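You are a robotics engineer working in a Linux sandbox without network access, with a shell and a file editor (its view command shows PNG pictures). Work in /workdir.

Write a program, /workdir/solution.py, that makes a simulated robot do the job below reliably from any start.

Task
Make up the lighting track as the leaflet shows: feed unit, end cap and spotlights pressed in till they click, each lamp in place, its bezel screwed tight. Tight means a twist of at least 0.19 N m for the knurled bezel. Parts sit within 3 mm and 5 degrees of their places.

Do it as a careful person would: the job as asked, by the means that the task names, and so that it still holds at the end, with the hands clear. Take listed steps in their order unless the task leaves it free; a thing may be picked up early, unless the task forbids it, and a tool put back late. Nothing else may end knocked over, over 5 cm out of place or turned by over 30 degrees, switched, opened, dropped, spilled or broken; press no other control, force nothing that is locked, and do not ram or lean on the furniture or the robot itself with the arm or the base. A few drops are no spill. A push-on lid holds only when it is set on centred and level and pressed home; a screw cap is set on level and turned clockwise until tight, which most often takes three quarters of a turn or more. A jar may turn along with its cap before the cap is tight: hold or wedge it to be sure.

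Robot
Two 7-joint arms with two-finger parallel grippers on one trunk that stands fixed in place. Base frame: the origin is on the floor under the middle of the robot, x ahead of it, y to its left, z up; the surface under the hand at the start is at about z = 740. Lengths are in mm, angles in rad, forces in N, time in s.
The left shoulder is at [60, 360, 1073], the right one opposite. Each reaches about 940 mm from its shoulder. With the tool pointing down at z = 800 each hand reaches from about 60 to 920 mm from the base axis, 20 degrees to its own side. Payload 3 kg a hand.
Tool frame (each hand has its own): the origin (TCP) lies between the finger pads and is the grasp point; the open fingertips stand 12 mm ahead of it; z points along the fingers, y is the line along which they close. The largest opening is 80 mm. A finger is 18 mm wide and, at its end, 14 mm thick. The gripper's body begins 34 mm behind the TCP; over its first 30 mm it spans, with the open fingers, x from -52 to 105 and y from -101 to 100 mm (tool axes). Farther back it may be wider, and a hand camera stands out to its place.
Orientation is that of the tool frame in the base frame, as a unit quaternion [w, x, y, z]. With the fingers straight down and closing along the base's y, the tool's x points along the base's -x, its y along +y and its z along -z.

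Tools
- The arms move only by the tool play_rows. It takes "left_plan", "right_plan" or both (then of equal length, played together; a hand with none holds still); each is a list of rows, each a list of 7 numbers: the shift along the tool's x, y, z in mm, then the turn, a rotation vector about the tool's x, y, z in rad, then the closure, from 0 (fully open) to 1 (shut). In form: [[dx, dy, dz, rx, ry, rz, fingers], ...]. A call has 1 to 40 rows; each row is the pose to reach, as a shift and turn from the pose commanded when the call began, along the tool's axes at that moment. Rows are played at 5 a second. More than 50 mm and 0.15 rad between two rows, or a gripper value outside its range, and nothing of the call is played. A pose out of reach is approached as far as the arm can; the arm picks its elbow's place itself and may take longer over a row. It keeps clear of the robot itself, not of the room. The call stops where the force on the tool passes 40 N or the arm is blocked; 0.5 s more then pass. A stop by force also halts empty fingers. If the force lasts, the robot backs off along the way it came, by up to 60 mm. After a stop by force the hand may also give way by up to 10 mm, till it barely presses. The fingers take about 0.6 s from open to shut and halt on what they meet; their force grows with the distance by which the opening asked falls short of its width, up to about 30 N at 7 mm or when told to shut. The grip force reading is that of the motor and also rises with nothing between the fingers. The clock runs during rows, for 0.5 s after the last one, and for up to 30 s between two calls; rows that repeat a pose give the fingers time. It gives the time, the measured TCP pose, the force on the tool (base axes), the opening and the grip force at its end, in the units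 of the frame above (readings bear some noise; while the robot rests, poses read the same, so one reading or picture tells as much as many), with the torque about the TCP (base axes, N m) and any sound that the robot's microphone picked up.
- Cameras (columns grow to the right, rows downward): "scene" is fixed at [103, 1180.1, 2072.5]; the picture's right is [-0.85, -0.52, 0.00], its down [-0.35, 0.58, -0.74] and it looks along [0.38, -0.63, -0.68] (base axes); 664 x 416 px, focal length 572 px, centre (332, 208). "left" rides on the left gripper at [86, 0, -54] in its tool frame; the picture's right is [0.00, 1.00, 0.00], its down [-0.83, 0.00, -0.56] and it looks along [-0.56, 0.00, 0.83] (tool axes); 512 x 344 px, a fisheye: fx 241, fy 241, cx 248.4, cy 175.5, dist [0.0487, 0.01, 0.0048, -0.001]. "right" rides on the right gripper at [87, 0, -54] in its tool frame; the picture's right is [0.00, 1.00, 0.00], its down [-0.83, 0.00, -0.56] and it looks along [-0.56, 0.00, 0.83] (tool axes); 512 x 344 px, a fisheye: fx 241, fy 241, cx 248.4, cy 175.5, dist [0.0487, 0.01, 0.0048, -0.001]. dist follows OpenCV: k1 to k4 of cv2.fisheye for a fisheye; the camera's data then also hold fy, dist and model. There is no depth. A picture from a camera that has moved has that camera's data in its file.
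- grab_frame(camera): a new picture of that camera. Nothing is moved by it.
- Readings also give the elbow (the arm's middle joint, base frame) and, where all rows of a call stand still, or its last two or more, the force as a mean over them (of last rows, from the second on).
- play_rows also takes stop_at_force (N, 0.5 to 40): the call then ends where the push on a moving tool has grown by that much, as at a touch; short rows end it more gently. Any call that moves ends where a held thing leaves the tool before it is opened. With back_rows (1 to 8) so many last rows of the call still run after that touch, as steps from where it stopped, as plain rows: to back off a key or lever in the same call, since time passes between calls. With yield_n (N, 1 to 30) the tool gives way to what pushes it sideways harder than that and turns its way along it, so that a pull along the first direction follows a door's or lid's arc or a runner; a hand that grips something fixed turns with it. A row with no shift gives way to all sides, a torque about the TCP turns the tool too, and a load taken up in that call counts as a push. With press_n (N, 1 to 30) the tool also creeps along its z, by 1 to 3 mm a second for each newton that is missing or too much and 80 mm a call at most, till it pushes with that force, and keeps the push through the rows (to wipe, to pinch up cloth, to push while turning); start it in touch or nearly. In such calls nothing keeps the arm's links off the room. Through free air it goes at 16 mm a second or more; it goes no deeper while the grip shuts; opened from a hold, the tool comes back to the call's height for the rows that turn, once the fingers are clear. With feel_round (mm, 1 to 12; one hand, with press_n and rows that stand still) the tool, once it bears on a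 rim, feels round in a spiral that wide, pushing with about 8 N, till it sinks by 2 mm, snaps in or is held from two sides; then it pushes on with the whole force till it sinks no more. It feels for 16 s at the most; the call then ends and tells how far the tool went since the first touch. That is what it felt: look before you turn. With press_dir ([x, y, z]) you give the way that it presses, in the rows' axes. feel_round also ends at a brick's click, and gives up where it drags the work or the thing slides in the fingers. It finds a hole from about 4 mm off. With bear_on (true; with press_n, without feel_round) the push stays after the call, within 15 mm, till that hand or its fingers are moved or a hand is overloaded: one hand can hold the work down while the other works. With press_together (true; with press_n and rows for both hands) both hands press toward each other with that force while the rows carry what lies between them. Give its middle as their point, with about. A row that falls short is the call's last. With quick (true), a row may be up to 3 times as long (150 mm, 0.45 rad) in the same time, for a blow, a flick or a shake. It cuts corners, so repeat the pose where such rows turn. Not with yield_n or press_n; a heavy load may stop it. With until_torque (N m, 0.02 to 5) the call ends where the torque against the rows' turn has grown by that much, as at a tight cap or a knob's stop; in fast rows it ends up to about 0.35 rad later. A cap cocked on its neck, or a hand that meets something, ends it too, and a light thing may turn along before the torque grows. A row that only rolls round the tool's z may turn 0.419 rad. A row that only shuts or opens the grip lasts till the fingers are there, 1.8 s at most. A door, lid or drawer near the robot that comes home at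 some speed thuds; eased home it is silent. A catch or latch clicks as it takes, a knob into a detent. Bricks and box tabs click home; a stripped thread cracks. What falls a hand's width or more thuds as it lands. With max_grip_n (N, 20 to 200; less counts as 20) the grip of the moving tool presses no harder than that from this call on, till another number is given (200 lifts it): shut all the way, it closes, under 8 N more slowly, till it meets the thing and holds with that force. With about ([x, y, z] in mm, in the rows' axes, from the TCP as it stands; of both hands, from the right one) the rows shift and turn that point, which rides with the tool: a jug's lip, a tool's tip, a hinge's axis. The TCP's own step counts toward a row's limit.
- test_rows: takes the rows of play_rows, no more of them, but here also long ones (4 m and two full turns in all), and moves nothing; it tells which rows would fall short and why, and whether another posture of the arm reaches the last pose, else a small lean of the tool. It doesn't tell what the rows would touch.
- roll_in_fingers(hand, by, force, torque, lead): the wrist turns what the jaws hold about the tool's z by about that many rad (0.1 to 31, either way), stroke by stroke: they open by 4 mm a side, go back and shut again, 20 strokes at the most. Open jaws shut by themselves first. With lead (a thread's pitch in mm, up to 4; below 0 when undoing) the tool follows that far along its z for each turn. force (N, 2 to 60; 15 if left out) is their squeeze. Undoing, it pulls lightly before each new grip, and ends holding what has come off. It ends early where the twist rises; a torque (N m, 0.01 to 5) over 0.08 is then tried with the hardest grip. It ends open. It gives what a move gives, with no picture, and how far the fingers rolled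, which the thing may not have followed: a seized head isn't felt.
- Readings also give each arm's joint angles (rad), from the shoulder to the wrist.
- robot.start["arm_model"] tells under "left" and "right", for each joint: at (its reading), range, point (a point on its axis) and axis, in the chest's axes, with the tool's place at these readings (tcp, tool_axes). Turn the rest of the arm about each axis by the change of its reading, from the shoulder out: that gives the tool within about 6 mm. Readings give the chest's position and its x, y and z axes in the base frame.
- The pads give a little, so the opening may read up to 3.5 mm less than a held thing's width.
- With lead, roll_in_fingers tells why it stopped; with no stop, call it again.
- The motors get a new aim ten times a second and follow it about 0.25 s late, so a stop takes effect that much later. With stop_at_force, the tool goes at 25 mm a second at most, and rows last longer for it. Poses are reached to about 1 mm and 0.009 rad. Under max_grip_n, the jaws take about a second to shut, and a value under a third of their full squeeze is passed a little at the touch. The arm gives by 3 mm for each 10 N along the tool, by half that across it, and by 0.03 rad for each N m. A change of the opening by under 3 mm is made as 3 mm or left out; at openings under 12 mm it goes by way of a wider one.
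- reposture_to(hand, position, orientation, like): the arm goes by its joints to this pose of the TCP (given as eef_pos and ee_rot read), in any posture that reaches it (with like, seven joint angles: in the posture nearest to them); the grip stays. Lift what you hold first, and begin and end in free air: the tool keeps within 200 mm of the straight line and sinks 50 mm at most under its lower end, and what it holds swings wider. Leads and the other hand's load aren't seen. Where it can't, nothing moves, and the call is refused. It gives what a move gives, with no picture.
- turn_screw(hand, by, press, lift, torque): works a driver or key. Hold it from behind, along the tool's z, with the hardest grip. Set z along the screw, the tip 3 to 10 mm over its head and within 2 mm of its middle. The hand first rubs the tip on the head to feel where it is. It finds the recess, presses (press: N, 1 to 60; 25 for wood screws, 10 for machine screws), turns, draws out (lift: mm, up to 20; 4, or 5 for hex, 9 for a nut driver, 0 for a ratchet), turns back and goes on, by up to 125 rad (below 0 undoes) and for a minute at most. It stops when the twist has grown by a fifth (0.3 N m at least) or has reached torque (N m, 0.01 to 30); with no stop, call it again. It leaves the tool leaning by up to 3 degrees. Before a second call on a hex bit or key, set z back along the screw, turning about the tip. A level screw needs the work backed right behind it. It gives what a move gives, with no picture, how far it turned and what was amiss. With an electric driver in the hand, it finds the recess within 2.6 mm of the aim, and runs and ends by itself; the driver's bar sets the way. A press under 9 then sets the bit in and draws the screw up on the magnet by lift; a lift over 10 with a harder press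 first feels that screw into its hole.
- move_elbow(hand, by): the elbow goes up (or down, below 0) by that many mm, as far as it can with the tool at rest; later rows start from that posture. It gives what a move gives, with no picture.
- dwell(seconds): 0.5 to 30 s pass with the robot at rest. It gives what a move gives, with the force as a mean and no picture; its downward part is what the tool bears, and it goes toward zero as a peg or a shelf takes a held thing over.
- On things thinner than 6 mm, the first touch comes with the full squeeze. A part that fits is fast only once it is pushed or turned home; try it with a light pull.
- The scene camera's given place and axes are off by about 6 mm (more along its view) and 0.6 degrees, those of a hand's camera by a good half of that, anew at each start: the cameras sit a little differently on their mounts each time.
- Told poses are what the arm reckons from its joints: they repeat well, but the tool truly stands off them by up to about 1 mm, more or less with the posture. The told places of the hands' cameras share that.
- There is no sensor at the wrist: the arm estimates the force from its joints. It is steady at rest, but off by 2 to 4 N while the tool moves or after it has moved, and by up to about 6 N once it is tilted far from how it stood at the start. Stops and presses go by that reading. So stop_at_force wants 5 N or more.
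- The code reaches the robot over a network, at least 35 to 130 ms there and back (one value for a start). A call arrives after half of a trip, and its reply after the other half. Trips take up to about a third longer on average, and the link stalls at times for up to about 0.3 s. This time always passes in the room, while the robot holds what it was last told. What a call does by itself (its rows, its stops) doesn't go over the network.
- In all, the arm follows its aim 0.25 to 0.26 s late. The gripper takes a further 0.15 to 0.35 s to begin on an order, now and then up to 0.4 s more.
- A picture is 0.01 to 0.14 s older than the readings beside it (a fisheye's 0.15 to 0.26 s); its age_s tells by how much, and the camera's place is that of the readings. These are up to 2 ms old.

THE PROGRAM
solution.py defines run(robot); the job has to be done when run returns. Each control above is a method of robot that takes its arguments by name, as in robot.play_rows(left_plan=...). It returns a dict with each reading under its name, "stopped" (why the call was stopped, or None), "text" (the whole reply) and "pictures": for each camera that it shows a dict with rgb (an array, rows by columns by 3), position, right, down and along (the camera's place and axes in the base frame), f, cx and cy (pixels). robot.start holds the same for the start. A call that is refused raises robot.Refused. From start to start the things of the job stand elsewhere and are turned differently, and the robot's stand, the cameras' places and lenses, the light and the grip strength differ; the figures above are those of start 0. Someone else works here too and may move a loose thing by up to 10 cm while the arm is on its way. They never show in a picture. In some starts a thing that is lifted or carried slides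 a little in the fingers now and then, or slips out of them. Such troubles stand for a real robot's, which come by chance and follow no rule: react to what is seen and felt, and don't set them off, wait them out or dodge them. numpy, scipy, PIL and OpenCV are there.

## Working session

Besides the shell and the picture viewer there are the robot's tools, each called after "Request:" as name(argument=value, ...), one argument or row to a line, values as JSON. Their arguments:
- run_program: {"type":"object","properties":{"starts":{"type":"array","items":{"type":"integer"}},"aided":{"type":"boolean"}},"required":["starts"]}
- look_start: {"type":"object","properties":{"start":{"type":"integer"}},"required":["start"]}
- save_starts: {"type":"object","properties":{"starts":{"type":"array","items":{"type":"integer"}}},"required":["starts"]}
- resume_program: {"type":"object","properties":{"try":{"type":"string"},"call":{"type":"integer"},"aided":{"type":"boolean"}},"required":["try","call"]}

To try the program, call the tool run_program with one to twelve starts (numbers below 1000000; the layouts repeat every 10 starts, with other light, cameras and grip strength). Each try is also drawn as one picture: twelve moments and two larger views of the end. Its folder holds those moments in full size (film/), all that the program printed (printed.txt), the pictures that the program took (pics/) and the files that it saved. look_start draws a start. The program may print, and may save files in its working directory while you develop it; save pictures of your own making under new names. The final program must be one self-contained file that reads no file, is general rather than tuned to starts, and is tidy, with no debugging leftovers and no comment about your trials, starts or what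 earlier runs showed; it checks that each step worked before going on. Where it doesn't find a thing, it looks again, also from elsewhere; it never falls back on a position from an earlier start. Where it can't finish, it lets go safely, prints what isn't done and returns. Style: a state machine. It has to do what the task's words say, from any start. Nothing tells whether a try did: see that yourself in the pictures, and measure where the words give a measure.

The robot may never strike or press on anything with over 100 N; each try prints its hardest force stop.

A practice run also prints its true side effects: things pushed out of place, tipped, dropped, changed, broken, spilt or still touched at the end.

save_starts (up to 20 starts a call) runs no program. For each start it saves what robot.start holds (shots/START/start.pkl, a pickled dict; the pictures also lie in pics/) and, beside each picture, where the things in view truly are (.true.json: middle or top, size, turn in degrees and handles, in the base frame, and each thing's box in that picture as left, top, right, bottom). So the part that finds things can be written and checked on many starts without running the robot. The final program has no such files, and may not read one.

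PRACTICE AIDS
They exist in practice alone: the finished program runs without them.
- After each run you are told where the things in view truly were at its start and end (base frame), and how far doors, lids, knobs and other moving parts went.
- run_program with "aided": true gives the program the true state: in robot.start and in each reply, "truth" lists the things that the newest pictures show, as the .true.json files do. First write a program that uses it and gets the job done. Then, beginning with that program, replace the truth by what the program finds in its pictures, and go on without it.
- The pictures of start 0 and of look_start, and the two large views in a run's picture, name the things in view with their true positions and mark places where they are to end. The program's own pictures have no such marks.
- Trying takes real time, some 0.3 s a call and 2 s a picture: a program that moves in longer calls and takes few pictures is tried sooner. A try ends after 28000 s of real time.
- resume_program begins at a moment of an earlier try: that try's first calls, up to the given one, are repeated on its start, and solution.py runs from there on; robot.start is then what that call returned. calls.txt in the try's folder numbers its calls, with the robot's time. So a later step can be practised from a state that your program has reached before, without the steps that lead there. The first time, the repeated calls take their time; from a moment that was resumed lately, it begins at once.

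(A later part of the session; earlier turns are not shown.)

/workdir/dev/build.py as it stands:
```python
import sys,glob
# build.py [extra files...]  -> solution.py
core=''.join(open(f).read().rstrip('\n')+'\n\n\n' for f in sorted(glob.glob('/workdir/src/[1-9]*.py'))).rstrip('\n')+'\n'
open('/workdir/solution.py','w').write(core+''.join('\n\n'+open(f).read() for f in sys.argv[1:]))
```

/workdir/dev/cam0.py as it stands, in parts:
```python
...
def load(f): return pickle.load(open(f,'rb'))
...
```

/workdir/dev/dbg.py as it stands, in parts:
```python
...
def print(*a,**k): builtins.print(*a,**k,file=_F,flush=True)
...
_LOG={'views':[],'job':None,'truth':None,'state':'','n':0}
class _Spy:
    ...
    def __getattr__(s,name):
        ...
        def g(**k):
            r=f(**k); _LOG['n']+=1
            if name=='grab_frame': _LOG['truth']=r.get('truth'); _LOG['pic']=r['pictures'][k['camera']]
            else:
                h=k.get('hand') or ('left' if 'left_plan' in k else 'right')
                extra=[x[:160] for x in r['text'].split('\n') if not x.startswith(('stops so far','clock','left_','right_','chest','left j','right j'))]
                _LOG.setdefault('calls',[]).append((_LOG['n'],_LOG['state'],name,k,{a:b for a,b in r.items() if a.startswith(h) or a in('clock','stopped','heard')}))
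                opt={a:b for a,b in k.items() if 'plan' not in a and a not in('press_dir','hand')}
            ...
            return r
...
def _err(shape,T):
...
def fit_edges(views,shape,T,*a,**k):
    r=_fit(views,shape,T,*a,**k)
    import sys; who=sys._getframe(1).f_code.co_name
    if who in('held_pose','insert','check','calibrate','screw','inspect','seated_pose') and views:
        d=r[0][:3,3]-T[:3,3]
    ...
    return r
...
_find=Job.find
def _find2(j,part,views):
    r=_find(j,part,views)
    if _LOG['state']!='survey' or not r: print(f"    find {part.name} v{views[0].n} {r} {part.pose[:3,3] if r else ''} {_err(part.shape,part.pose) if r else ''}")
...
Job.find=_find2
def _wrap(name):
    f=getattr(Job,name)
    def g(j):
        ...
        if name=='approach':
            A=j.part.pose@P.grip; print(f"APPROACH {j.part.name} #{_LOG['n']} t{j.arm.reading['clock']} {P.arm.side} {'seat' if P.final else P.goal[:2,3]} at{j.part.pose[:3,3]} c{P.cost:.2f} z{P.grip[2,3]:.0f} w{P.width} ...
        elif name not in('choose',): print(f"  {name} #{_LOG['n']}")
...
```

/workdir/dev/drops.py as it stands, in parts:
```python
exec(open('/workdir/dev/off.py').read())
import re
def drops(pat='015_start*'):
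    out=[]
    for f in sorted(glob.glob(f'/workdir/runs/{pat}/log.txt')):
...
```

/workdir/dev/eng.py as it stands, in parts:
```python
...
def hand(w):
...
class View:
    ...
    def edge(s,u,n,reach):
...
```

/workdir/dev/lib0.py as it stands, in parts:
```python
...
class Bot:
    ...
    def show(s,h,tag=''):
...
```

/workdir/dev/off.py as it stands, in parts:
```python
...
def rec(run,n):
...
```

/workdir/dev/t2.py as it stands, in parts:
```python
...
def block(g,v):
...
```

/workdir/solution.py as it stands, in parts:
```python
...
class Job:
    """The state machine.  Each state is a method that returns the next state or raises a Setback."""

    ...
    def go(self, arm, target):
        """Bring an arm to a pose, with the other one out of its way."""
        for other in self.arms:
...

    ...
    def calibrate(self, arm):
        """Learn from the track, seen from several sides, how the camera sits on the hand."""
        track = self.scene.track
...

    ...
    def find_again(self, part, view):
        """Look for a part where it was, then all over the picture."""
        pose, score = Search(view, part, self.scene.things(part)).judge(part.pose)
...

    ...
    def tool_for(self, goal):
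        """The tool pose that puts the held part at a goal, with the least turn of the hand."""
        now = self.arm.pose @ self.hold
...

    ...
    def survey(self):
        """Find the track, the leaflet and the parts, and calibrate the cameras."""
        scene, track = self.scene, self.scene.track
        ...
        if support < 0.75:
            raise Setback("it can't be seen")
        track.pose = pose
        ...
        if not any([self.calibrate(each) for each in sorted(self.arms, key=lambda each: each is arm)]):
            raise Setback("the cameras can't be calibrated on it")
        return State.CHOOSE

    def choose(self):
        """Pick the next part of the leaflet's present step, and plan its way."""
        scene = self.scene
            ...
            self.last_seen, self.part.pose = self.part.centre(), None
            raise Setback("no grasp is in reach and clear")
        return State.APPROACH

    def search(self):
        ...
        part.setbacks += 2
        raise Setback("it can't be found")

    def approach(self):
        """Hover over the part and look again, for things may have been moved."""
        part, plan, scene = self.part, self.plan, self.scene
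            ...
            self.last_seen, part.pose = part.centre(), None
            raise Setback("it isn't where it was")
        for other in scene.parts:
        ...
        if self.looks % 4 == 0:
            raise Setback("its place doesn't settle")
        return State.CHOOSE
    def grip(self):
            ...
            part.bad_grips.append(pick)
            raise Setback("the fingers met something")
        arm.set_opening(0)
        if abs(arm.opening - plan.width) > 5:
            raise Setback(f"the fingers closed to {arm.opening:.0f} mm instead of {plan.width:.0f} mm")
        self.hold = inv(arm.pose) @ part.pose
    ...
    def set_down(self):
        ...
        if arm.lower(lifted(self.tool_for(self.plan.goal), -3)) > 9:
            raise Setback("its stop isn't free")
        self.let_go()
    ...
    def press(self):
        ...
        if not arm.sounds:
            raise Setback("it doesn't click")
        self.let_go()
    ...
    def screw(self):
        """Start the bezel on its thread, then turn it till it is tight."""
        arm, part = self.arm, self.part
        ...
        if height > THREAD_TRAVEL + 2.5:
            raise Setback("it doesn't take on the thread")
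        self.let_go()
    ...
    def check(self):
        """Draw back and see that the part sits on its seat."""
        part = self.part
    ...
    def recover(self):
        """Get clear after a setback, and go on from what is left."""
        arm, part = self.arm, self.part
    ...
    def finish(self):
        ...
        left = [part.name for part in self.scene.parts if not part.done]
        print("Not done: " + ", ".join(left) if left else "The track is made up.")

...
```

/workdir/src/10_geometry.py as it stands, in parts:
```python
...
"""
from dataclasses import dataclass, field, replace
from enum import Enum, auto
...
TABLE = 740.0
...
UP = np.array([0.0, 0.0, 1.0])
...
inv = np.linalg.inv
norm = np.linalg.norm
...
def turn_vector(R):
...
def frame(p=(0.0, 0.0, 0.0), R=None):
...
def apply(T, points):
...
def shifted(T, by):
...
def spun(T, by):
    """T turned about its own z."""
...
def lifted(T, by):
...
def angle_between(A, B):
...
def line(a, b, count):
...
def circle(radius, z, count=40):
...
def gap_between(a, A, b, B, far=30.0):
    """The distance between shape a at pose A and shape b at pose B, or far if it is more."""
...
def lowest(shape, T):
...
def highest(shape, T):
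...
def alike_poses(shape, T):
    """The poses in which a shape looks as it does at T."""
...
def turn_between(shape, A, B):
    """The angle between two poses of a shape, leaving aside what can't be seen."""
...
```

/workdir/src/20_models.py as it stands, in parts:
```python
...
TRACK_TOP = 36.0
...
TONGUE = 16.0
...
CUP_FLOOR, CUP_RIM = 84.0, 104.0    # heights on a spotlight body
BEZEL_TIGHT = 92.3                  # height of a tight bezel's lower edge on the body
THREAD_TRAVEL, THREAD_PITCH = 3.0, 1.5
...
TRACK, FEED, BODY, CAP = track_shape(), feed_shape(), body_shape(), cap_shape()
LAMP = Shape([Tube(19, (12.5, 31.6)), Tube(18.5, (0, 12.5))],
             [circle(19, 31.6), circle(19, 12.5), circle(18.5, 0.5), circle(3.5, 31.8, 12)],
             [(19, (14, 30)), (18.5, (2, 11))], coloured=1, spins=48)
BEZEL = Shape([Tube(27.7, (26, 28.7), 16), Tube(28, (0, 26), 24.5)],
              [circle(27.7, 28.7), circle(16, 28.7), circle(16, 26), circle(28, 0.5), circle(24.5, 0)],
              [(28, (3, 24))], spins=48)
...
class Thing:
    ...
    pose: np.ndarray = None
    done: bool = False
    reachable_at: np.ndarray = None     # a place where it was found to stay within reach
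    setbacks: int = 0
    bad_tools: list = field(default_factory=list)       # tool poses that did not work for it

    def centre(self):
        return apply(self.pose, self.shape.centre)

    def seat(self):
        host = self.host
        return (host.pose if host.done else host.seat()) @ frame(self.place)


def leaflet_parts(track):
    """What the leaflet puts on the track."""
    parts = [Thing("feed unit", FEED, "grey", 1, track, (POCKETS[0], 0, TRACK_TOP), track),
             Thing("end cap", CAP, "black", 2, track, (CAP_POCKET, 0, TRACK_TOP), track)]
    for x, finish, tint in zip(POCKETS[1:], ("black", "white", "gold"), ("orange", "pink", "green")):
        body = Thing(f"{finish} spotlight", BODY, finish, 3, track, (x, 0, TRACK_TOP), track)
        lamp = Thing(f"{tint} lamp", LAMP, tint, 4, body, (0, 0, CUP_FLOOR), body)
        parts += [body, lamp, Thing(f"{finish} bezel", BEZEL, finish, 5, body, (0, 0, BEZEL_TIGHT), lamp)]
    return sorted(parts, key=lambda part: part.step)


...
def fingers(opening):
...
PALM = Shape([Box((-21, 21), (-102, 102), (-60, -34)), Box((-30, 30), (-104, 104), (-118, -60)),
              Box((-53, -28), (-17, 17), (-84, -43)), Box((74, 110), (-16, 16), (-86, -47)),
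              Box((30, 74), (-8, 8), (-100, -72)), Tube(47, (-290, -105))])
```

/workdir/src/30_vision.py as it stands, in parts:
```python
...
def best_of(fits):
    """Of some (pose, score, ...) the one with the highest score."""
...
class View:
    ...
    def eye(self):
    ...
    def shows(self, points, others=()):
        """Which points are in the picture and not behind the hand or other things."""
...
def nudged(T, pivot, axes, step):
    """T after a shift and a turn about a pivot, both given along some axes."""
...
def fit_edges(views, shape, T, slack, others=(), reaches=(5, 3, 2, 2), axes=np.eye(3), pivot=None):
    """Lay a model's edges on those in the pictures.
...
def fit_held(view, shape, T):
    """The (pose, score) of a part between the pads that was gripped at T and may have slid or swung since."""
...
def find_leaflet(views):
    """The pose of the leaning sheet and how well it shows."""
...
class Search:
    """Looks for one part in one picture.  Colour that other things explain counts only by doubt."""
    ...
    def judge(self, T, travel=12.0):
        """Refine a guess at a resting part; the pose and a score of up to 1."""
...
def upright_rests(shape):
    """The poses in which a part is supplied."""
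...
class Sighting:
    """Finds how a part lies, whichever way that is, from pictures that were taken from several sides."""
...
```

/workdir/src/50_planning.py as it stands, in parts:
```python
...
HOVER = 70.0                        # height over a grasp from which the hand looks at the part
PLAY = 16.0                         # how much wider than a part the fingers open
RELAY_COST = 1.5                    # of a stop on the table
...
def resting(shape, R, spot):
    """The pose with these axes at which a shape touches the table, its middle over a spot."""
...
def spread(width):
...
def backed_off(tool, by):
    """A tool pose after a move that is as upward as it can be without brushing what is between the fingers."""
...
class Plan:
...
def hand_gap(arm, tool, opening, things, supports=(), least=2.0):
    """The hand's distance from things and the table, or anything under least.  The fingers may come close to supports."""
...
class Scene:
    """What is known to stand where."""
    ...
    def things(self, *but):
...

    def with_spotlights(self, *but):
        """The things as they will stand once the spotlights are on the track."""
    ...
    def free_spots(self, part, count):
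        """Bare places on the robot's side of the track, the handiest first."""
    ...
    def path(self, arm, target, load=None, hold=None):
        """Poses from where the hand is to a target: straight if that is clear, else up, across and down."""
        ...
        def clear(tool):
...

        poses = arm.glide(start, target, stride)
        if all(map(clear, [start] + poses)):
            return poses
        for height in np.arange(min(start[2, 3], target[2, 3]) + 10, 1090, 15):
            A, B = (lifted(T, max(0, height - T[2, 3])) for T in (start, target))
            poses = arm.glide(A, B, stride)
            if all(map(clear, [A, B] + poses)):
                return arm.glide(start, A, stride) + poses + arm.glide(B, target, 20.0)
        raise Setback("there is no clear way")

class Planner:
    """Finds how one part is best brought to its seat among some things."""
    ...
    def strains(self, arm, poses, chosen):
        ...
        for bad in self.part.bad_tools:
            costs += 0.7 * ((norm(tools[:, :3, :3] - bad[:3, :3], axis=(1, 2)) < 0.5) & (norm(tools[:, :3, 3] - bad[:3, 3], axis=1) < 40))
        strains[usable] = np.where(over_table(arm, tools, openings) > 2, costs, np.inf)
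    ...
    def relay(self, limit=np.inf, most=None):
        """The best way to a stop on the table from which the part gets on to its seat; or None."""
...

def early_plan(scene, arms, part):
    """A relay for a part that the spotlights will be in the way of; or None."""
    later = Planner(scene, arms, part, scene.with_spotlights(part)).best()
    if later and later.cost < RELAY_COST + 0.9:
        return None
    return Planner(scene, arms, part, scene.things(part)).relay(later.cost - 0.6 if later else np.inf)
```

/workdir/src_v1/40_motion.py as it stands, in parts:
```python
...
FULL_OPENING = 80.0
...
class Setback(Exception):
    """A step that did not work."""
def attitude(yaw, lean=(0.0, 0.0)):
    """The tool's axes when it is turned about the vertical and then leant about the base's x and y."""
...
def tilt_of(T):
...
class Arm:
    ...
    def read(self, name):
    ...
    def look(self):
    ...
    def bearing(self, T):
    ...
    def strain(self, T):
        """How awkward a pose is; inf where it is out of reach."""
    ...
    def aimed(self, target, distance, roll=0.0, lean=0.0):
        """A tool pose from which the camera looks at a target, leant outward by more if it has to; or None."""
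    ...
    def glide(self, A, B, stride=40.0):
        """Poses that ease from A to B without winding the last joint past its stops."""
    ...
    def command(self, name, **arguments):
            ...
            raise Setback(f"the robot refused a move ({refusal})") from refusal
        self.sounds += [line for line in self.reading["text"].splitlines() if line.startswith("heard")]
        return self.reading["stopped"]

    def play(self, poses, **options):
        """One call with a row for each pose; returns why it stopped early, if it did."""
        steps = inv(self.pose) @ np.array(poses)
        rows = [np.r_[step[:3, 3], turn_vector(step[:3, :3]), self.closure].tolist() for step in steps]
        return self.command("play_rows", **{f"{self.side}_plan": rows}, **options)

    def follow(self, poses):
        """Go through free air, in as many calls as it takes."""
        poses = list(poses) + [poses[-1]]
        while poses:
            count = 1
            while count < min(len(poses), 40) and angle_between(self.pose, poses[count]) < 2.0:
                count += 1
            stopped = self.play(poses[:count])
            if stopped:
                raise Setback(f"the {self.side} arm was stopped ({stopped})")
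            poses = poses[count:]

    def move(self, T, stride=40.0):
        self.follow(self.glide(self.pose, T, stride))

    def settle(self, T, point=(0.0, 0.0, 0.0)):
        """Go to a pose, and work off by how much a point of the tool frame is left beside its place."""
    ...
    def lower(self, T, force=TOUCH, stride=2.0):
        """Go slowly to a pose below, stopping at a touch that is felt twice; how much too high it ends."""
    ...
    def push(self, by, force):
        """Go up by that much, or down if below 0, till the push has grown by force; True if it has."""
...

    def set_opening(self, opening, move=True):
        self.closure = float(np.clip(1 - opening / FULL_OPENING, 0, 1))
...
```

```bash
cd /workdir; cat > src/60_job.py <<'E'
# ---------------------------------------------------------------------------- the job

LOOKOUTS = ((600, 130), (680, 450))     # x and distance to the arm's own side of the places to look from
SEEN, SURE = 0.56, 0.72                 # scores at which a find is worth a closer look, and is beyond doubt
MOST_SETBACKS = 12                      # for one part
TIGHT = 0.45                            # N m: what is asked for, plus the noise of the reading
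# How far over its seat a part can first touch something.
ENTRY = {FEED: TONGUE, BODY: TONGUE, CAP: TONGUE, LAMP: CUP_RIM - CUP_FLOOR, BEZEL: CUP_FLOOR + 32 - BEZEL_TIGHT}


class State(Enum):
    SURVEY = auto()
    CHOOSE = auto()
    SEARCH = auto()
    APPROACH = auto()
    GRIP = auto()
    CARRY = auto()
    SET_DOWN = auto()
    INSERT = auto()
    PRESS = auto()
    SCREW = auto()
    CHECK = auto()
    RECOVER = auto()
    FINISH = auto()


class Job:
    """The state machine.  Each state is a method that returns the next state or raises a Setback."""

    def __init__(self, robot):
        self.arms = [Arm(robot, "left"), Arm(robot, "right")]
        self.scene = Scene()
        self.arm = self.arms[0]         # the arm at work
        self.part = self.plan = None
        self.hold = None                # the part's pose in the tool frame while it is held
        self.seat = None                # where the part goes, as last seen
        self.looks = 0                  # at a part since the last one that led to a grip
        self.tries = 0                  # setbacks in the present grip

    def run(self):
        state = State.SURVEY
        while state is not State.FINISH:
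            try:
                state = getattr(self, state.name.lower())()
            except Exception as setback:
                thing = self.part or self.scene.track
                print(f"{thing.name}: {setback}")
                thing.setbacks += 1
                state = State.RECOVER
        self.finish()

    # -- moving

    def go(self, arm, target):
        """Bring an arm to a pose, with the other one out of its way."""
        for other in self.arms:
            if other is not arm:
                self.park(other)
        self.arm, arm.parked = arm, False
        arm.follow(self.scene.path(arm, target, None if self.hold is None else self.part, self.hold))

    def park(self, arm):
        if not arm.parked:
            arm.follow(self.scene.path(arm, arm.home))
            arm.parked = True

    def nearest_arm(self, point):
        return min(self.arms, key=lambda arm: norm(arm.shoulder - point))

    def withdraw(self):
        self.arm.move(backed_off(self.arm.pose, HOVER), 20.0)

    def let_go(self):
        self.part.pose, self.hold = self.arm.pose @ self.hold, None
        self.arm.set_opening(spread(self.arm.opening))

    def tool_for(self, goal):
        """The tool pose that puts the held part at a goal, with the least turn of the hand."""
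        now = self.arm.pose @ self.hold
        if self.part.shape.round:
            turned = goal[:3, :3].T @ now[:3, :3]
            goal = spun(goal, np.arctan2(turned[1, 0] - turned[0, 1], turned[0, 0] + turned[1, 1]))
        else:
            goal = min(alike_poses(self.part.shape, goal), key=lambda each: angle_between(each, now))
        return goal @ inv(self.hold)

    def rehearse(self, pick):
        """Ask the robot whether the arm gets to the part and on to its goal."""
        arm, place = self.plan.arm, self.plan.goal @ self.plan.grip
        way = arm.glide(lifted(pick, 100), lifted(place, 60))
        poses = [pick] + way[::len(way) // 12 + 1] + [lifted(place, 60), place]
        short = arm.short_rows(poses)
        for row in (1, len(poses)):
            if row in short:
                self.part.bad_tools.append(poses[row - 1])
                raise Setback("the arm can't take the grasp")

    # -- looking

    def look_from(self, arm, tool):
        self.go(arm, tool)
        return arm.look()

    def look_round(self, arm, target, distance, angles):
        """Pictures of a place from those of some (roll, lean) that the arm can take."""
        for roll, lean in angles:
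            tool = arm.aimed(target, distance, roll, lean)
            if tool is not None:
                with suppress(Setback):
                    yield self.look_from(arm, lifted(tool, max(0, LOWEST_LOOK - tool[2, 3])))

    def look_over_table(self, arms, failures):
        """Pictures of the whole table, from elsewhere after each failure."""
        change = (failures + 1) % 3 - 1
        for arm in arms:
            for x, y in LOOKOUTS:
                side = np.sign(arm.shoulder[1])
                yield self.look_from(arm, frame((x - 70 * abs(change), y * side, 1060), attitude(0.6 * change * side)))

    def calibrate(self, arm):
        """Learn from the track, seen from several sides, how the camera sits on the hand."""
        track = self.scene.track
        along = np.clip(apply(inv(track.pose), arm.shoulder)[0], -100, 130)
        target = apply(track.pose, (along, 0, TRACK_TOP))
        views = list(self.look_round(arm, target, 240, ((0, -0.3), (1.2, 0), (0, 0.3), (-1.2, 0))))
        slack = (5, 5, 3, 0.004, 0.004, 0.02, 4, 4, 4, 0.012, 0.012, 0.012)
        pose, support, error = best_of([fit_edges(views, TRACK, track.pose @ frame((0, across, 0)), slack,
                                                  self.scene.things(track), (9, 6, 4, 3, 2, 2)) for across in (-5, 0, 5)])
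        if len(views) < 3 or support < 0.75:
            return False
        track.pose, arm.mount_error = pose, arm.mount_error @ error
        return True

    def find(self, part, views, least):
        """Look all over some pictures for a part that stands as it is supplied."""
        pose, score = best_of([Search(view, part, self.scene.things(part)).best(upright_rests(part.shape)) for view in views])
        if score >= least:
            part.pose = pose
        return score >= least

    def find_again(self, part, view):
        """Look for a part where it was, then all over the picture."""
        pose, score = Search(view, part, self.scene.things(part), 0.6 * part.tumbled).judge(part.pose)
        if score >= (0.5 if part.tumbled else 0.64):
            part.pose = pose
            return True
        return not part.tumbled and self.find(part, [view], 0.66)

    def loose_near(self, place, distance):
        return [part for part in self.scene.parts if part is not self.part and not part.done and part.pose is not None
                and norm((part.centre() - place)[:2]) < distance]

    def likely_places(self, part):
        """Places where a missing part may be; each picture is taken only once it is needed."""
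        def seeds(views):
            for view in views:
                yield from Search(view, part, self.scene.things(part)).seeds(TABLE + 25, 2)

        arms = self.arms
        if part.last_seen is not None:
            place = np.r_[part.last_seen[:2], TABLE + 25]
            arms = sorted(arms, key=lambda arm: norm(arm.shoulder - place))
            yield from seeds(self.look_round(arms[0], place, 360, [(0, -0.3)]))
            yield place
        yield from seeds(self.look_over_table(arms, part.setbacks))

    def examine(self, part, place):
        """The best (pose, score) for a part round a place, from close by.  Neighbours that it has knocked away go missing."""
        views = list(self.look_round(self.nearest_arm(place), place, 260, ((0, -0.45), (1.5, 0), (-1.5, 0), (0, 0.25))))
        if len(views) < 2:
            return None, 0.0
        for other in self.loose_near(place, 120):
            others = self.scene.things(other)
            fits = [Search(view, other, others, 0.6).judge(other.pose) for view in views if view.shows(other.centre()[None], others)[0]]
            if len(fits) > 1 and best_of(fits)[1] < 0.5:
                other.go_missing(other.centre())
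        likely = [part.seat()] + ([] if part.taken_from is None else [part.taken_from])
        return Sighting(views, part, self.scene.things(part)).best(place, likely)

    def see_hold(self, view):
        """Learn from a picture how the part now sits in the fingers; False if it doesn't show."""
        pose, score = fit_held(view, self.part.shape, view.tool @ self.hold)
        if score >= 0.45:
            self.hold = inv(view.tool) @ pose
        return score >= 0.45

    # -- states

    def survey(self):
        """Find the track, the leaflet and the parts, and calibrate the cameras."""
        scene, track = self.scene, self.scene.track
        views = list(self.look_over_table(self.arms[::-1], track.setbacks))
        pose, support = best_of(map(find_track, views[::2]))
        if support < 0.7:
            raise Setback("it can't be seen")
        track.pose = pose
        behind = apply(pose, (0, 280, 130))
        arm = self.nearest_arm(behind)
        pose, score = find_leaflet(list(self.look_round(arm, behind, 420, [(0, 0.6)])) + views[::2])
        scene.leaflet.pose = pose if score > 0.3 else None
        for part in sorted(scene.parts, key=lambda part: -part.shape.radius):
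            self.find(part, views, SEEN)
        scene.place_block()
        calibrated = [self.calibrate(each) for each in sorted(self.arms, key=lambda each: each is arm)]
        if not (all if track.setbacks < 2 else any)(calibrated):
            raise Setback("the cameras can't be calibrated on it")
        return State.CHOOSE

    def choose(self):
        """Pick the next part of the leaflet's present step, and plan its way."""
        scene = self.scene
        open_parts = [part for part in scene.parts if not part.done and part.setbacks < MOST_SETBACKS]
        ready = [part for part in open_parts if part.needs.done]
        if not ready:
            return State.FINISH
        ready = [part for part in ready if part.rank() == min(map(Thing.rank, ready))]
        for self.part in open_parts:
            if self.part.pose is None and (self.part in ready or self.part.searches == 0):
                return State.SEARCH
        if ready[0].shape is BODY:
            for self.part in open_parts:
                self.plan = early_plan(scene, self.arms, self.part) if self.part.shape.round else None
                if self.plan:
                    return State.APPROACH
        for parts in ([part for part in ready if part.tumbled], [part for part in ready if not part.tumbled]):
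            plans = [(Planner(scene, self.arms, part, scene.things(part)).best(), part) for part in parts]
            if any(plan for plan, _ in plans):
                self.plan, self.part = min(plans, key=lambda pair: pair[0].cost if pair[0] else np.inf)
                return State.APPROACH
        self.part = min(ready, key=lambda part: part.blocked)
        self.part.blocked += 1
        self.part.go_missing(self.part.centre())
        raise Setback("no grasp is in reach and clear")

    def search(self):
        """Look for a part that may lie in any way: first round the place where it last was, then all over the table."""
        part, examined, best = self.part, [], (None, 0.0)
        part.searches += 1
        for place in self.likely_places(part):
            if all(norm(place - other) > 45 for other in examined):
                examined.append(place)
                best = best_of([best, self.examine(part, place)])
            if best[1] >= SURE or len(examined) > 6:
                break
        if best[1] < SEEN:
            part.setbacks += 2
            raise Setback("it can't be found")
        part.pose, part.tumbled, part.searches = best[0], True, 0
        part.done = (part.fast or part.shape is LAMP) and part.on_seat(2.5)
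        return State.CHOOSE

    def approach(self):
        """Hover over the part and look again, for things may have been moved."""
        part, plan, scene = self.part, self.plan, self.scene
        before = part.pose
        plan.arm.set_opening(spread(plan.width), move=False)
        view = self.look_from(plan.arm, backed_off(before @ plan.grip, HOVER))
        if not self.find_again(part, view):
            part.go_missing(part.centre())
            raise Setback("it isn't where it was")
        for other in self.loose_near(part.centre(), 200):
            if not other.tumbled and view.shows(other.centre()[None], [part])[0]:
                self.find_again(other, view)
        pick = part.pose @ plan.grip
        if (norm(part.pose[:3, 3] - before[:3, 3]) < 15 and angle_between(part.pose, before) < 0.1
                and np.isfinite(plan.arm.strain(pick))
                and hand_gap(plan.arm, pick, spread(plan.width), scene.things(part), [scene.block, part.host], 1) > 1):
            self.looks = 0
            self.rehearse(pick)
            return State.GRIP
        self.looks += 1
        if self.looks % 4 == 0:
            raise Setback("its place doesn't settle")
        return State.CHOOSE

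    def grip(self):
        """Go down round the part and close the fingers on it."""
        part, plan, arm = self.part, self.plan, self.arm
        pick = part.pose @ plan.grip
        arm.move(backed_off(pick, min(HOVER, highest(part.shape, part.pose) - lowest(fingers(0), pick) + 8)), 25.0)
        met = arm.lower(pick, 8.0, 4.0) > 2.5
        if not met:
            arm.set_opening(0)
        if met or abs(arm.opening - plan.width) > 5:
            if part.setbacks:
                part.bad_tools.append(pick)
                part.go_missing(part.centre())
            raise Setback("the fingers met something" if met else f"the fingers closed to {arm.opening:.0f} mm")
        self.hold = inv(arm.pose) @ part.pose
        self.hold[1, 3] -= apply(self.hold, plan.grip[:3, 3])[1]
        seated = part.needs.done and part.shape is not LAMP and part.on_seat(6.0)
        self.seat, self.tries = part.seat(), 0
        part.taken_from, part.pose = part.pose, None
        arm.sounds.clear()
        if seated:
            return State.SCREW if part.shape is BEZEL else State.PRESS
        return State.CARRY

    def carry(self):
        plan = self.plan
        self.go(plan.arm, lifted(plan.goal @ plan.grip, ENTRY[self.part.shape] + 20 if plan.final else 45))
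        if plan.final and abs(plan.arm.opening - plan.width) > 6:
            raise Setback("it has shifted in the fingers")
        return State.INSERT if plan.final else State.SET_DOWN

    def set_down(self):
        """Lower the part till it touches the table, and let go."""
        part, goal = self.part, self.plan.goal
        seen = self.see_hold(self.arm.look())
        height = self.arm.lower(lifted(self.tool_for(goal), -12)) - 12
        if height > 10 and self.tries < 4:
            raise Setback("its stop isn't free")
        self.let_go()
        part.pose, part.tumbled = frame((*part.pose[:2, 3], goal[2, 3]), goal[:3, :3]), False
        if not seen or abs(height) > 4 or goal[2, 2] < 0.999:
            part.go_missing(part.centre())
        self.withdraw()
        return State.CHOOSE

    def insert(self):
        """See the part and its seat in one picture, line them up and go down till it bears on the seat."""
        part, arm, host = self.part, self.arm, self.part.host
        view = arm.look()
        if not self.see_hold(view):
            raise Setback("it doesn't show in the fingers")
        others = self.scene.things(host) + [replace(part, pose=view.tool @ self.hold)]
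        slack = (1.2, 1.2, 0.6, 0.002, 0.002, 0.003 if host.shape is TRACK else 0.02)
        pose, support, _ = fit_edges([view], host.shape, host.pose, slack, others, (4, 3, 2, 2))
        self.seat = (pose if support > 0.5 else host.pose) @ frame(part.place)
        target = self.tool_for(self.seat)
        if part.shape is LAMP:
            target = lifted(target, max(0, apply(host.pose, (0, 0, CUP_RIM))[2] + 2 - lowest(fingers(0), target)))
        if hand_gap(arm, lifted(target, 4), arm.opening, self.scene.things(), [host, part.needs], 0) <= 0:
            raise Setback("as it sits in the fingers, there is no room for the hand")
        arm.settle(lifted(self.tool_for(self.seat), ENTRY[part.shape] + 5), apply(self.hold, (0, 0, part.shape.bounds.low[2])))
        arm.sounds.clear()
        arm.lower(lifted(target, 0 if part.shape is LAMP else -3))

        def height():
            return arm.pose[2, 3] - target[2, 3]

        if not part.shape.round and 4 < height() < TONGUE - 3:
            arm.push(-height() - 3, 14.0)
        if height() > (14 if part.shape is BEZEL else 4):
            arm.press([arm.pose] * 5, 10.0, feel_round=5)
        if height() > (14 if part.shape is BEZEL else 4):
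            raise Setback(f"it is stuck {height():.0f} mm over its seat")
        if part.shape is LAMP:
            self.let_go()
        return {LAMP: State.CHECK, BEZEL: State.SCREW}.get(part.shape, State.PRESS)

    def press(self):
        """Press the part in till it clicks.  If no click is heard, try it with a light pull."""
        arm, part = self.arm, self.part
        for force in (26.0, 32.0):
            if not arm.heard("snap"):
                arm.push(-22, force)
        level = (arm.pose @ self.hold)[2, 3] - self.seat[2, 3] < 3
        part.fast = arm.heard("snap") or (level and arm.push(6, 10.0))
        if not part.fast:
            raise Setback("it doesn't click")
        self.let_go()
        return State.CHECK

    def screw(self):
        """Start the bezel on its thread, then turn it till it is tight."""
        arm, part = self.arm, self.part

        def start_thread():
            start = arm.pose
            arm.press([nudged(start, self.seat[:3, 3], np.eye(3), np.r_[0, 0, 0, -0.1 * k * UP]) for k in range(1, 13)], 6.0)
            return (arm.pose @ self.hold)[2, 3] - self.seat[2, 3] < THREAD_TRAVEL + 2.5

        if not start_thread():
            arm.press([arm.pose] * 5, 8.0, feel_round=3)
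            if (arm.pose @ self.hold)[2, 3] - self.seat[2, 3] > THREAD_TRAVEL + 2.5:
                raise Setback("it doesn't take on the thread")
        self.let_go()
        arm.settle(frame(apply(self.seat, (0, 0, 18 + THREAD_TRAVEL)), attitude(arm.bearing(arm.pose) + arm.roll(arm.pose))))
        for _ in range(4):
            rolled, stopped = arm.twist(16.0, TIGHT, THREAD_PITCH)
            part.fast = stopped and rolled < 1.0
            if part.fast:
                break
        arm.set_opening(spread(self.plan.width))
        if not part.fast:
            part.go_missing(part.centre())
            raise Setback("it doesn't get tight")
        return State.CHECK

    def check(self):
        """Draw back and see that the part sits on its seat."""
        part = self.part
        self.withdraw()
        slack = (1.5, 1.5, 1.5, 0.01, 0.01, 0 if part.shape.round else 0.02)
        part.pose, support, _ = fit_edges([self.arm.look()], part.shape, self.seat, slack, self.scene.things(part), (5, 3, 2, 2))
        if support < 0.55 or not part.on_seat(3.0):
            part.go_missing(part.centre())
            raise Setback("it doesn't show on its seat")
        part.done = True
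        return State.CHOOSE

    def recover(self):
        """Get clear after a setback, and go on from what is left."""
        arm, part = self.arm, self.part
        if part is None:
            return State.SURVEY if self.scene.track.setbacks < 3 else State.FINISH
        if part.setbacks > MOST_SETBACKS + 5:
            return State.FINISH
        if self.hold is not None:
            arm.set_opening(0)
            if arm.opening > 6:
                self.tries += 1
                if self.tries > 1:
                    self.plan = way_down(self.scene, arm, part, self.hold, self.tries - 2)
                return State.CARRY
            self.hold = None
            part.go_missing((arm.pose @ inv(self.plan.grip) @ frame(part.shape.centre))[:3, 3])
        elif arm.closure == 1:
            arm.set_opening(spread(arm.opening))
        if arm.pose[2, 3] < LOWEST_LOOK:
            self.withdraw()
        arm.set_opening(FULL_OPENING, move=False)
        return State.CHOOSE

    def finish(self):
        """Let go of what is still held, take the hands away and tell what is left."""
        with suppress(Setback):
            if self.hold is not None:
                self.arm.lower(lifted(self.arm.pose, TABLE + 15 - self.arm.pose[2, 3]), 8.0, 5.0)
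                self.let_go()
                self.withdraw()
        for arm in self.arms:
            with suppress(Setback):
                self.park(arm)
        left = [part.name for part in self.scene.parts if not part.done]
        print("Not done: " + ", ".join(left) if left else "The track is made up.")


def run(robot):
    Job(robot).run()
E
python3 - <<'E'
def sub(p,a,b,n=1):
    s=open(p).read(); assert s.count(a)>=1,(p,a); open(p,'w').write(s.replace(a,b) if n==0 else s.replace(a,b,n))
sub('src/10_geometry.py','from dataclasses import','import re\nfrom contextlib import suppress\nfrom dataclasses import')
sub('src/20_models.py','''    done: bool = False
    reachable_at: np.ndarray = None     # a place where it was found to stay within reach
    setbacks: int = 0
''','''    done: bool = False
    fast: bool = False              # it has clicked or is tight
    tumbled: bool = False           # it had to be searched for, and may not stand as it was supplied
    last_seen: np.ndarray = None    # where to begin the search while its pose is unknown
    taken_from: np.ndarray = None
    reachable_at: np.ndarray = None     # a place where it was found to stay within reach
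    setbacks: int = 0
    searches: int = 0               # that have failed in a row
    blocked: int = 0                # how often no grasp was found for it
''')
sub('src/20_models.py','''        return (host.pose if host.done else host.seat()) @ frame(self.place)
''','''        return (host.pose if host.done else host.seat()) @ frame(self.place)

    def on_seat(self, within):
        seat = self.seat()
        return norm(self.pose[:3, 3] - seat[:3, 3]) < within and turn_between(self.shape, self.pose, seat) < 0.03 * within

    def rank(self):
        """Its place in the queue: the leaflet's, unless other parts keep the hand from it."""
        return self.blocked // 2, self.step

    def go_missing(self, near):
        self.pose, self.last_seen = None, near
''')
sub('src/40_motion.py','''        self.sounds += [line for line in self.reading["text"].splitlines() if line.startswith("heard")]
        return self.reading["stopped"]

    def play(self, poses, **options):
        """One call with a row for each pose; returns why it stopped early, if it did."""
        steps = inv(self.pose) @ np.array(poses)
        rows = [np.r_[step[:3, 3], turn_vector(step[:3, :3]), self.closure].tolist() for step in steps]
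        return self.command("play_rows", **{f"{self.side}_plan": rows}, **options)
''','''        self.sounds += [line for line in self.reading["text"].splitlines() if line.startswith("heard")]
        if "left the tool" in (self.reading["stopped"] or ""):
            raise Setback("it has slipped out of the fingers")
        return self.reading["stopped"]

    def heard(self, sound):
        return any(sound in line for line in self.sounds)

    def rows(self, poses):
        steps = inv(self.pose) @ np.array(poses)
        return {f"{self.side}_plan": [np.r_[step[:3, 3], turn_vector(step[:3, :3]), self.closure].tolist() for step in steps]}

    def short_rows(self, poses):
        """The numbers, from 1, of the poses that the arm would not reach if it went through them."""
        with suppress(self.robot.Refused):
            found = re.search(r"fall short: rows? ([\\d, ]+)", self.robot.test_rows(**self.rows(poses))["text"])
            if found:
                return [int(number) for number in re.findall(r"\\d+", found[1])]
        return []

    def play(self, poses, **options):
        """One call with a row for each pose; returns why it stopped early, if it did."""
        return self.command("play_rows", **self.rows(poses), **options)
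''')
sub('src/40_motion.py','''    def set_opening(self''','''    def press(self, poses, force, **options):
        """Go through some poses while pushing down."""
        self.play(poses, press_n=force, press_dir=(-self.pose[2, :3]).tolist(), **options)

    def twist(self, by, torque, lead):
        """Turn what is between the fingers; how far they went, and whether the torque stopped them."""
        stopped = self.command("roll_in_fingers", hand=self.side, by=by, force=30.0, torque=torque, lead=lead)
        return abs(self.reading["fingers rolled"]), "torque" in (stopped or "")

    def set_opening(self''')
sub('src/50_planning.py','''PLAY = 16.0 ''','''LOWEST_LOOK = 930.0                 # height of the TCP above which it clears a part that lies anywhere
PLAY = 16.0 ''')
sub('src/50_planning.py','''    def with_spotlights(self''','''    def place_block(self):
        """The block is where the parts stand that are supplied in it."""
        standing = [part.pose for part in self.parts if part.shape in (FEED, BODY) and part.pose is not None]
        if standing:
            slots = np.array([apply(inv(standing[0]), pose[:3, 3]) for pose in standing])
            middle = apply(standing[0], (slots.min(0) + slots.max(0)) / 2)
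            self.block.pose = frame((*middle[:2], TABLE), standing[0][:3, :3])

    def with_spotlights(self''')
sub('src/50_planning.py','''        poses = arm.glide(start, target, stride)
        if all(map(clear, [start] + poses)):
            return poses
        for height in np.arange(min(start[2, 3], target[2, 3]) + 10, 1090, 15):
            A, B = (lifted(T, max(0, height - T[2, 3])) for T in (start, target))
            poses = arm.glide(A, B, stride)
            if all(map(clear, [A, B] + poses)):
                return arm.glide(start, A, stride) + poses + arm.glide(B, target, 20.0)
''','''        def headroom(tool):
            return min(gap_between(load.shape, lifted(tool, by) @ hold, thing.shape, thing.pose, 3.0)
                       for by in (22, 40, 60) for thing in things)

        poses = arm.glide(start, target, stride)
        if all(map(clear, [start] + poses)):
            return poses
        aside = []
        if load and headroom(start) < 0:
            aside = arm.glide(start, max((shifted(start, edge[:3]) for edge in circle(15, 3, 12)), key=headroom), 8.0)
            start = aside[-1]
        for height in np.arange(min(start[2, 3], target[2, 3]) + 10, 1090, 15):
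            A, B = (lifted(T, max(0, height - T[2, 3])) for T in (start, target))
            poses = arm.glide(A, B, stride)
            if all(map(clear, [A, B] + poses)):
                return aside + arm.glide(start, A, stride) + poses + arm.glide(B, target, 20.0)
''')
s=open('src/50_planning.py').read(); a=s.index('def early_plan')
open('src/50_planning.py','w').write(s[:a]+'''def early_plan(scene, arms, part):
    """A relay for a part that the spotlights will be in the way of; or None."""
    if part.pose is None or (part.reachable_at is not None and norm(part.reachable_at - part.centre()) < 10):
        return None
    plan, later = None, Planner(scene, arms, part, scene.with_spotlights(part)).best()
    if not later or later.cost > RELAY_COST + 0.9:
        plan = Planner(scene, arms, part, scene.things(part)).relay(later.cost - 0.6 if later else np.inf)
    if not plan:
        part.reachable_at = part.centre()
    return plan


def way_down(scene, arm, part, hold, skip):
    """A plan that sets a held part down as it now hangs, on a bare spot; some spots are skipped."""
    held = replace(part, pose=arm.pose @ hold)
    goals = [resting(part.shape, held.pose[:3, :3], spot) for spot in scene.free_spots(held, 12)]
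    goals = [goal for goal in goals if np.isfinite(arm.strain(goal @ inv(hold)))
             and min(gap_between(PALM, goal @ inv(hold), thing.shape, thing.pose) for thing in scene.things()) > 10]
    if not goals:
        raise Setback("there is no place to set it down")
    return Plan(arm, inv(hold), arm.opening, goals[skip % len(goals)], False, 0.0)
''')
sub('src/50_planning.py','costs += 0.7 * (','costs += 1.5 * (')
E
python3 - <<'E'
import pickle
for c in pickle.load(open('/workdir/runs/014_start27/calls.pkl','rb')):
    if c[2]=='roll_in_fingers': print(c[4].keys()); break
E
grep -n "rolled" dev/exp*.py | head -3; grep -h "rolled" runs/00*/printed.txt runs/010*/printed.txt | cut -c1-400 | head -5
```

```text
dict_keys(['stopped', 'clock', 'right_eef_pos', 'right_ee_rot', 'right_wrist_force', 'right_mean force', 'right_moment', 'right_gripper_width', 'right_grasp_force', 'right_joint angles', 'right_elbow'])
roll t 209.9 [724.7, 123.8, 893.2] F [0.0, 1.5, 1.6] M [0.03, -0.17, 0.01] w 69.0 g 0.1 ['fingers rolled: 6.004', 'strokes: 3']
roll t 246.5 [724.2, 124.5, 892.1] F [1.5, 1.4, 1.5] M [-0.05, -0.05, -0.03] w 68.7 g 0.1 ['fingers rolled: 4.433', 'strokes: 4', 'stopped: the twist at the wrist rose to the torque asked for']
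roll t 258.9 [724.4, 124.0, 892.1] F [-1.1, 0.6, 1.9] M [0.06, -0.29, -0.04] w 68.7 g 0.1 ['fingers rolled: 0.017', 'strokes: 2', 'stopped: the twist at the wrist rose to the torque asked for']
fingers rolled: 0.017
```

```bash
cd /workdir; python3 - <<'E'
def sub(p,a,b,n=1):
    s=open(p).read(); assert s.count(a)>=1,(p,a); open(p,'w').write(s.replace(a,b) if n==0 else s.replace(a,b,n))
sub('src/40_motion.py','''return abs(self.reading["fingers rolled"]), "torque" in (stopped or "")''','''return float(re.search(r"fingers rolled: -?([\\d.]+)", self.reading["text"])[1]), "torque" in (stopped or "")''')
p='dev/dbg.py'
sub(p,"            if name=='grab_frame':","            if name=='test_rows':\n                if 'short' in r['text']: print('    test',r['text'][:250])\n            elif name=='grab_frame':")
sub(p,"    if who in('held_pose','insert','check','calibrate','screw','inspect','seated_pose') and views:","    if who=='<listcomp>': who=sys._getframe(2).f_code.co_name\n    if who in('insert','check','calibrate','screw') and views:")
sub(p,'''def _find2(j,part,views):
    r=_find(j,part,views)''','''def _find2(j,part,views,least):
    r=_find(j,part,views,least)''')
sub(p,"def _wrap(name):",'''_held=fit_held
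def fit_held(view,shape,T):
    r=_held(view,shape,T); R=view.tool[:3,:3]
    print(f"    held v{view.n} q{r[1]:.2f} d{R.T@(r[0][:3,3]-T[:3,3])} rot{np.degrees(R.T@turn_vector(r[0][:3,:3]@T[:3,:3].T))} "+_err(shape,r[0])); return r
_examine=Job.examine
def _examine2(j,part,place):
    n=len(_LOG['views']); t=_time.process_time(); r=_examine(j,part,place)
    print(f"    examine {part.name} v{n}-{len(_LOG['views'])-1} near{place} q{r[1]:.2f} {'' if r[0] is None else apply(r[0],part.shape.centre)} {_err(part.shape,r[0])} cpu{_time.process_time()-t:.0f}"); return r
Job.examine=_examine2
def _wrap(name):''')
sub(p,'''c{P.cost:.2f} z{P.grip[2,3]:.0f} w{P.width} tilt{tilt_of(A):.2f} roll{P.arm.roll(A):.1f}")''','''c{P.cost:.2f} z{P.grip[2,3]:.0f} w{P.width} tilt{tilt_of(A):.2f}/{tilt_of(P.goal@P.grip):.2f} roll{P.arm.roll(A):.1f}/{P.arm.roll(P.goal@P.grip):.1f} up{j.part.pose[2,2]:.2f}/{P.goal[2,2]:.2f} cpu{_time.process_time():.0f}")''')
sub(p,"        r=f(j)\n","        try: r=f(j)\n        except Setback: raise\n        except Exception: print(traceback.format_exc()); builtins.print('BUG'); raise\n")
open('dev/drop.py','w').write('''
_rng=np.random.default_rng(_START if _START>=0 else None); _dropped=set()
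_carry=Job.carry
def _carry2(j):
    plan=j.plan
    if j.part.name in _dropped or _rng.random()>_PDROP[j.part.shape]: return _carry(j)
    _dropped.add(j.part.name)
    poses=j.scene.path(plan.arm,lifted(plan.goal@plan.grip,ENTRY[j.part.shape]+20 if plan.final else 45),j.part,j.hold)
    n=int(_rng.integers(min(4,len(poses)),len(poses)+1)); plan.arm.follow(poses[:n])
    print('FORCED DROP',j.part.name,plan.arm.pose[:3,3]); plan.arm.set_opening(80); plan.arm.play([plan.arm.pose]*4)
    raise Setback('forced drop')
Job.carry=_carry2
_PDROP={FEED:.5,CAP:.5,BODY:.25,LAMP:.2,BEZEL:.2}
''')
E
python3 dev/build.py dev/dbg.py; python3 -c "import solution" && rm -f log.txt; python3 -m pyflakes solution.py 2>&1 | head
cat > dev/t19.py <<'E'
exec(open('/workdir/dev/drops.py').read())
# negative test: look for parts that are not there
rng=np.random.default_rng(0)
res=pickle.load(open(sys.argv[1],'rb'))
for d,T,q in res[::3]:
    L=[rec(d['run'],n) for n in d['ns'][2:]]; views=[l[0] for l in L]; S=L[0][2]; P=L[0][1]['P']
    for d2,T2,q2 in res:
        if d2['run']==d['run'] and d2['ns'][2]<=d['ns'][2]: next(p for p in S.parts if p.name==d2['name']).pose=T2
    out=f"{d['run'][-2:]}:{d['ns'][2]} {d['name']:15s}"
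    far=[p for p in S.parts if p.pose is not None and norm(p.centre()[:2]-d['c'][:2])>160 and p.colour in('black','white','grey')]
    for p in rng.permutation(far)[:3]:
        near=np.r_[d['c'][:2]+rng.normal(0,25,2),765]
        T2,q2=Sighting(views,p,S.things(p)).best(near,[p.seat()]); out+=f" | {p.name} {q2:.2f}"
    print(out,flush=True)
E
export OMP_NUM_THREADS=1 OPENBLAS_NUM_THREADS=1; (nohup python3 dev/t19.py /tmp/ra.pkl > /tmp/neg.txt 2>&1; nohup python3 dev/t19.py /tmp/rb.pkl >> /tmp/neg.txt 2>&1 ) > /dev/null 2>&1 &
```

```text
python3.13: No module named pyflakes
```

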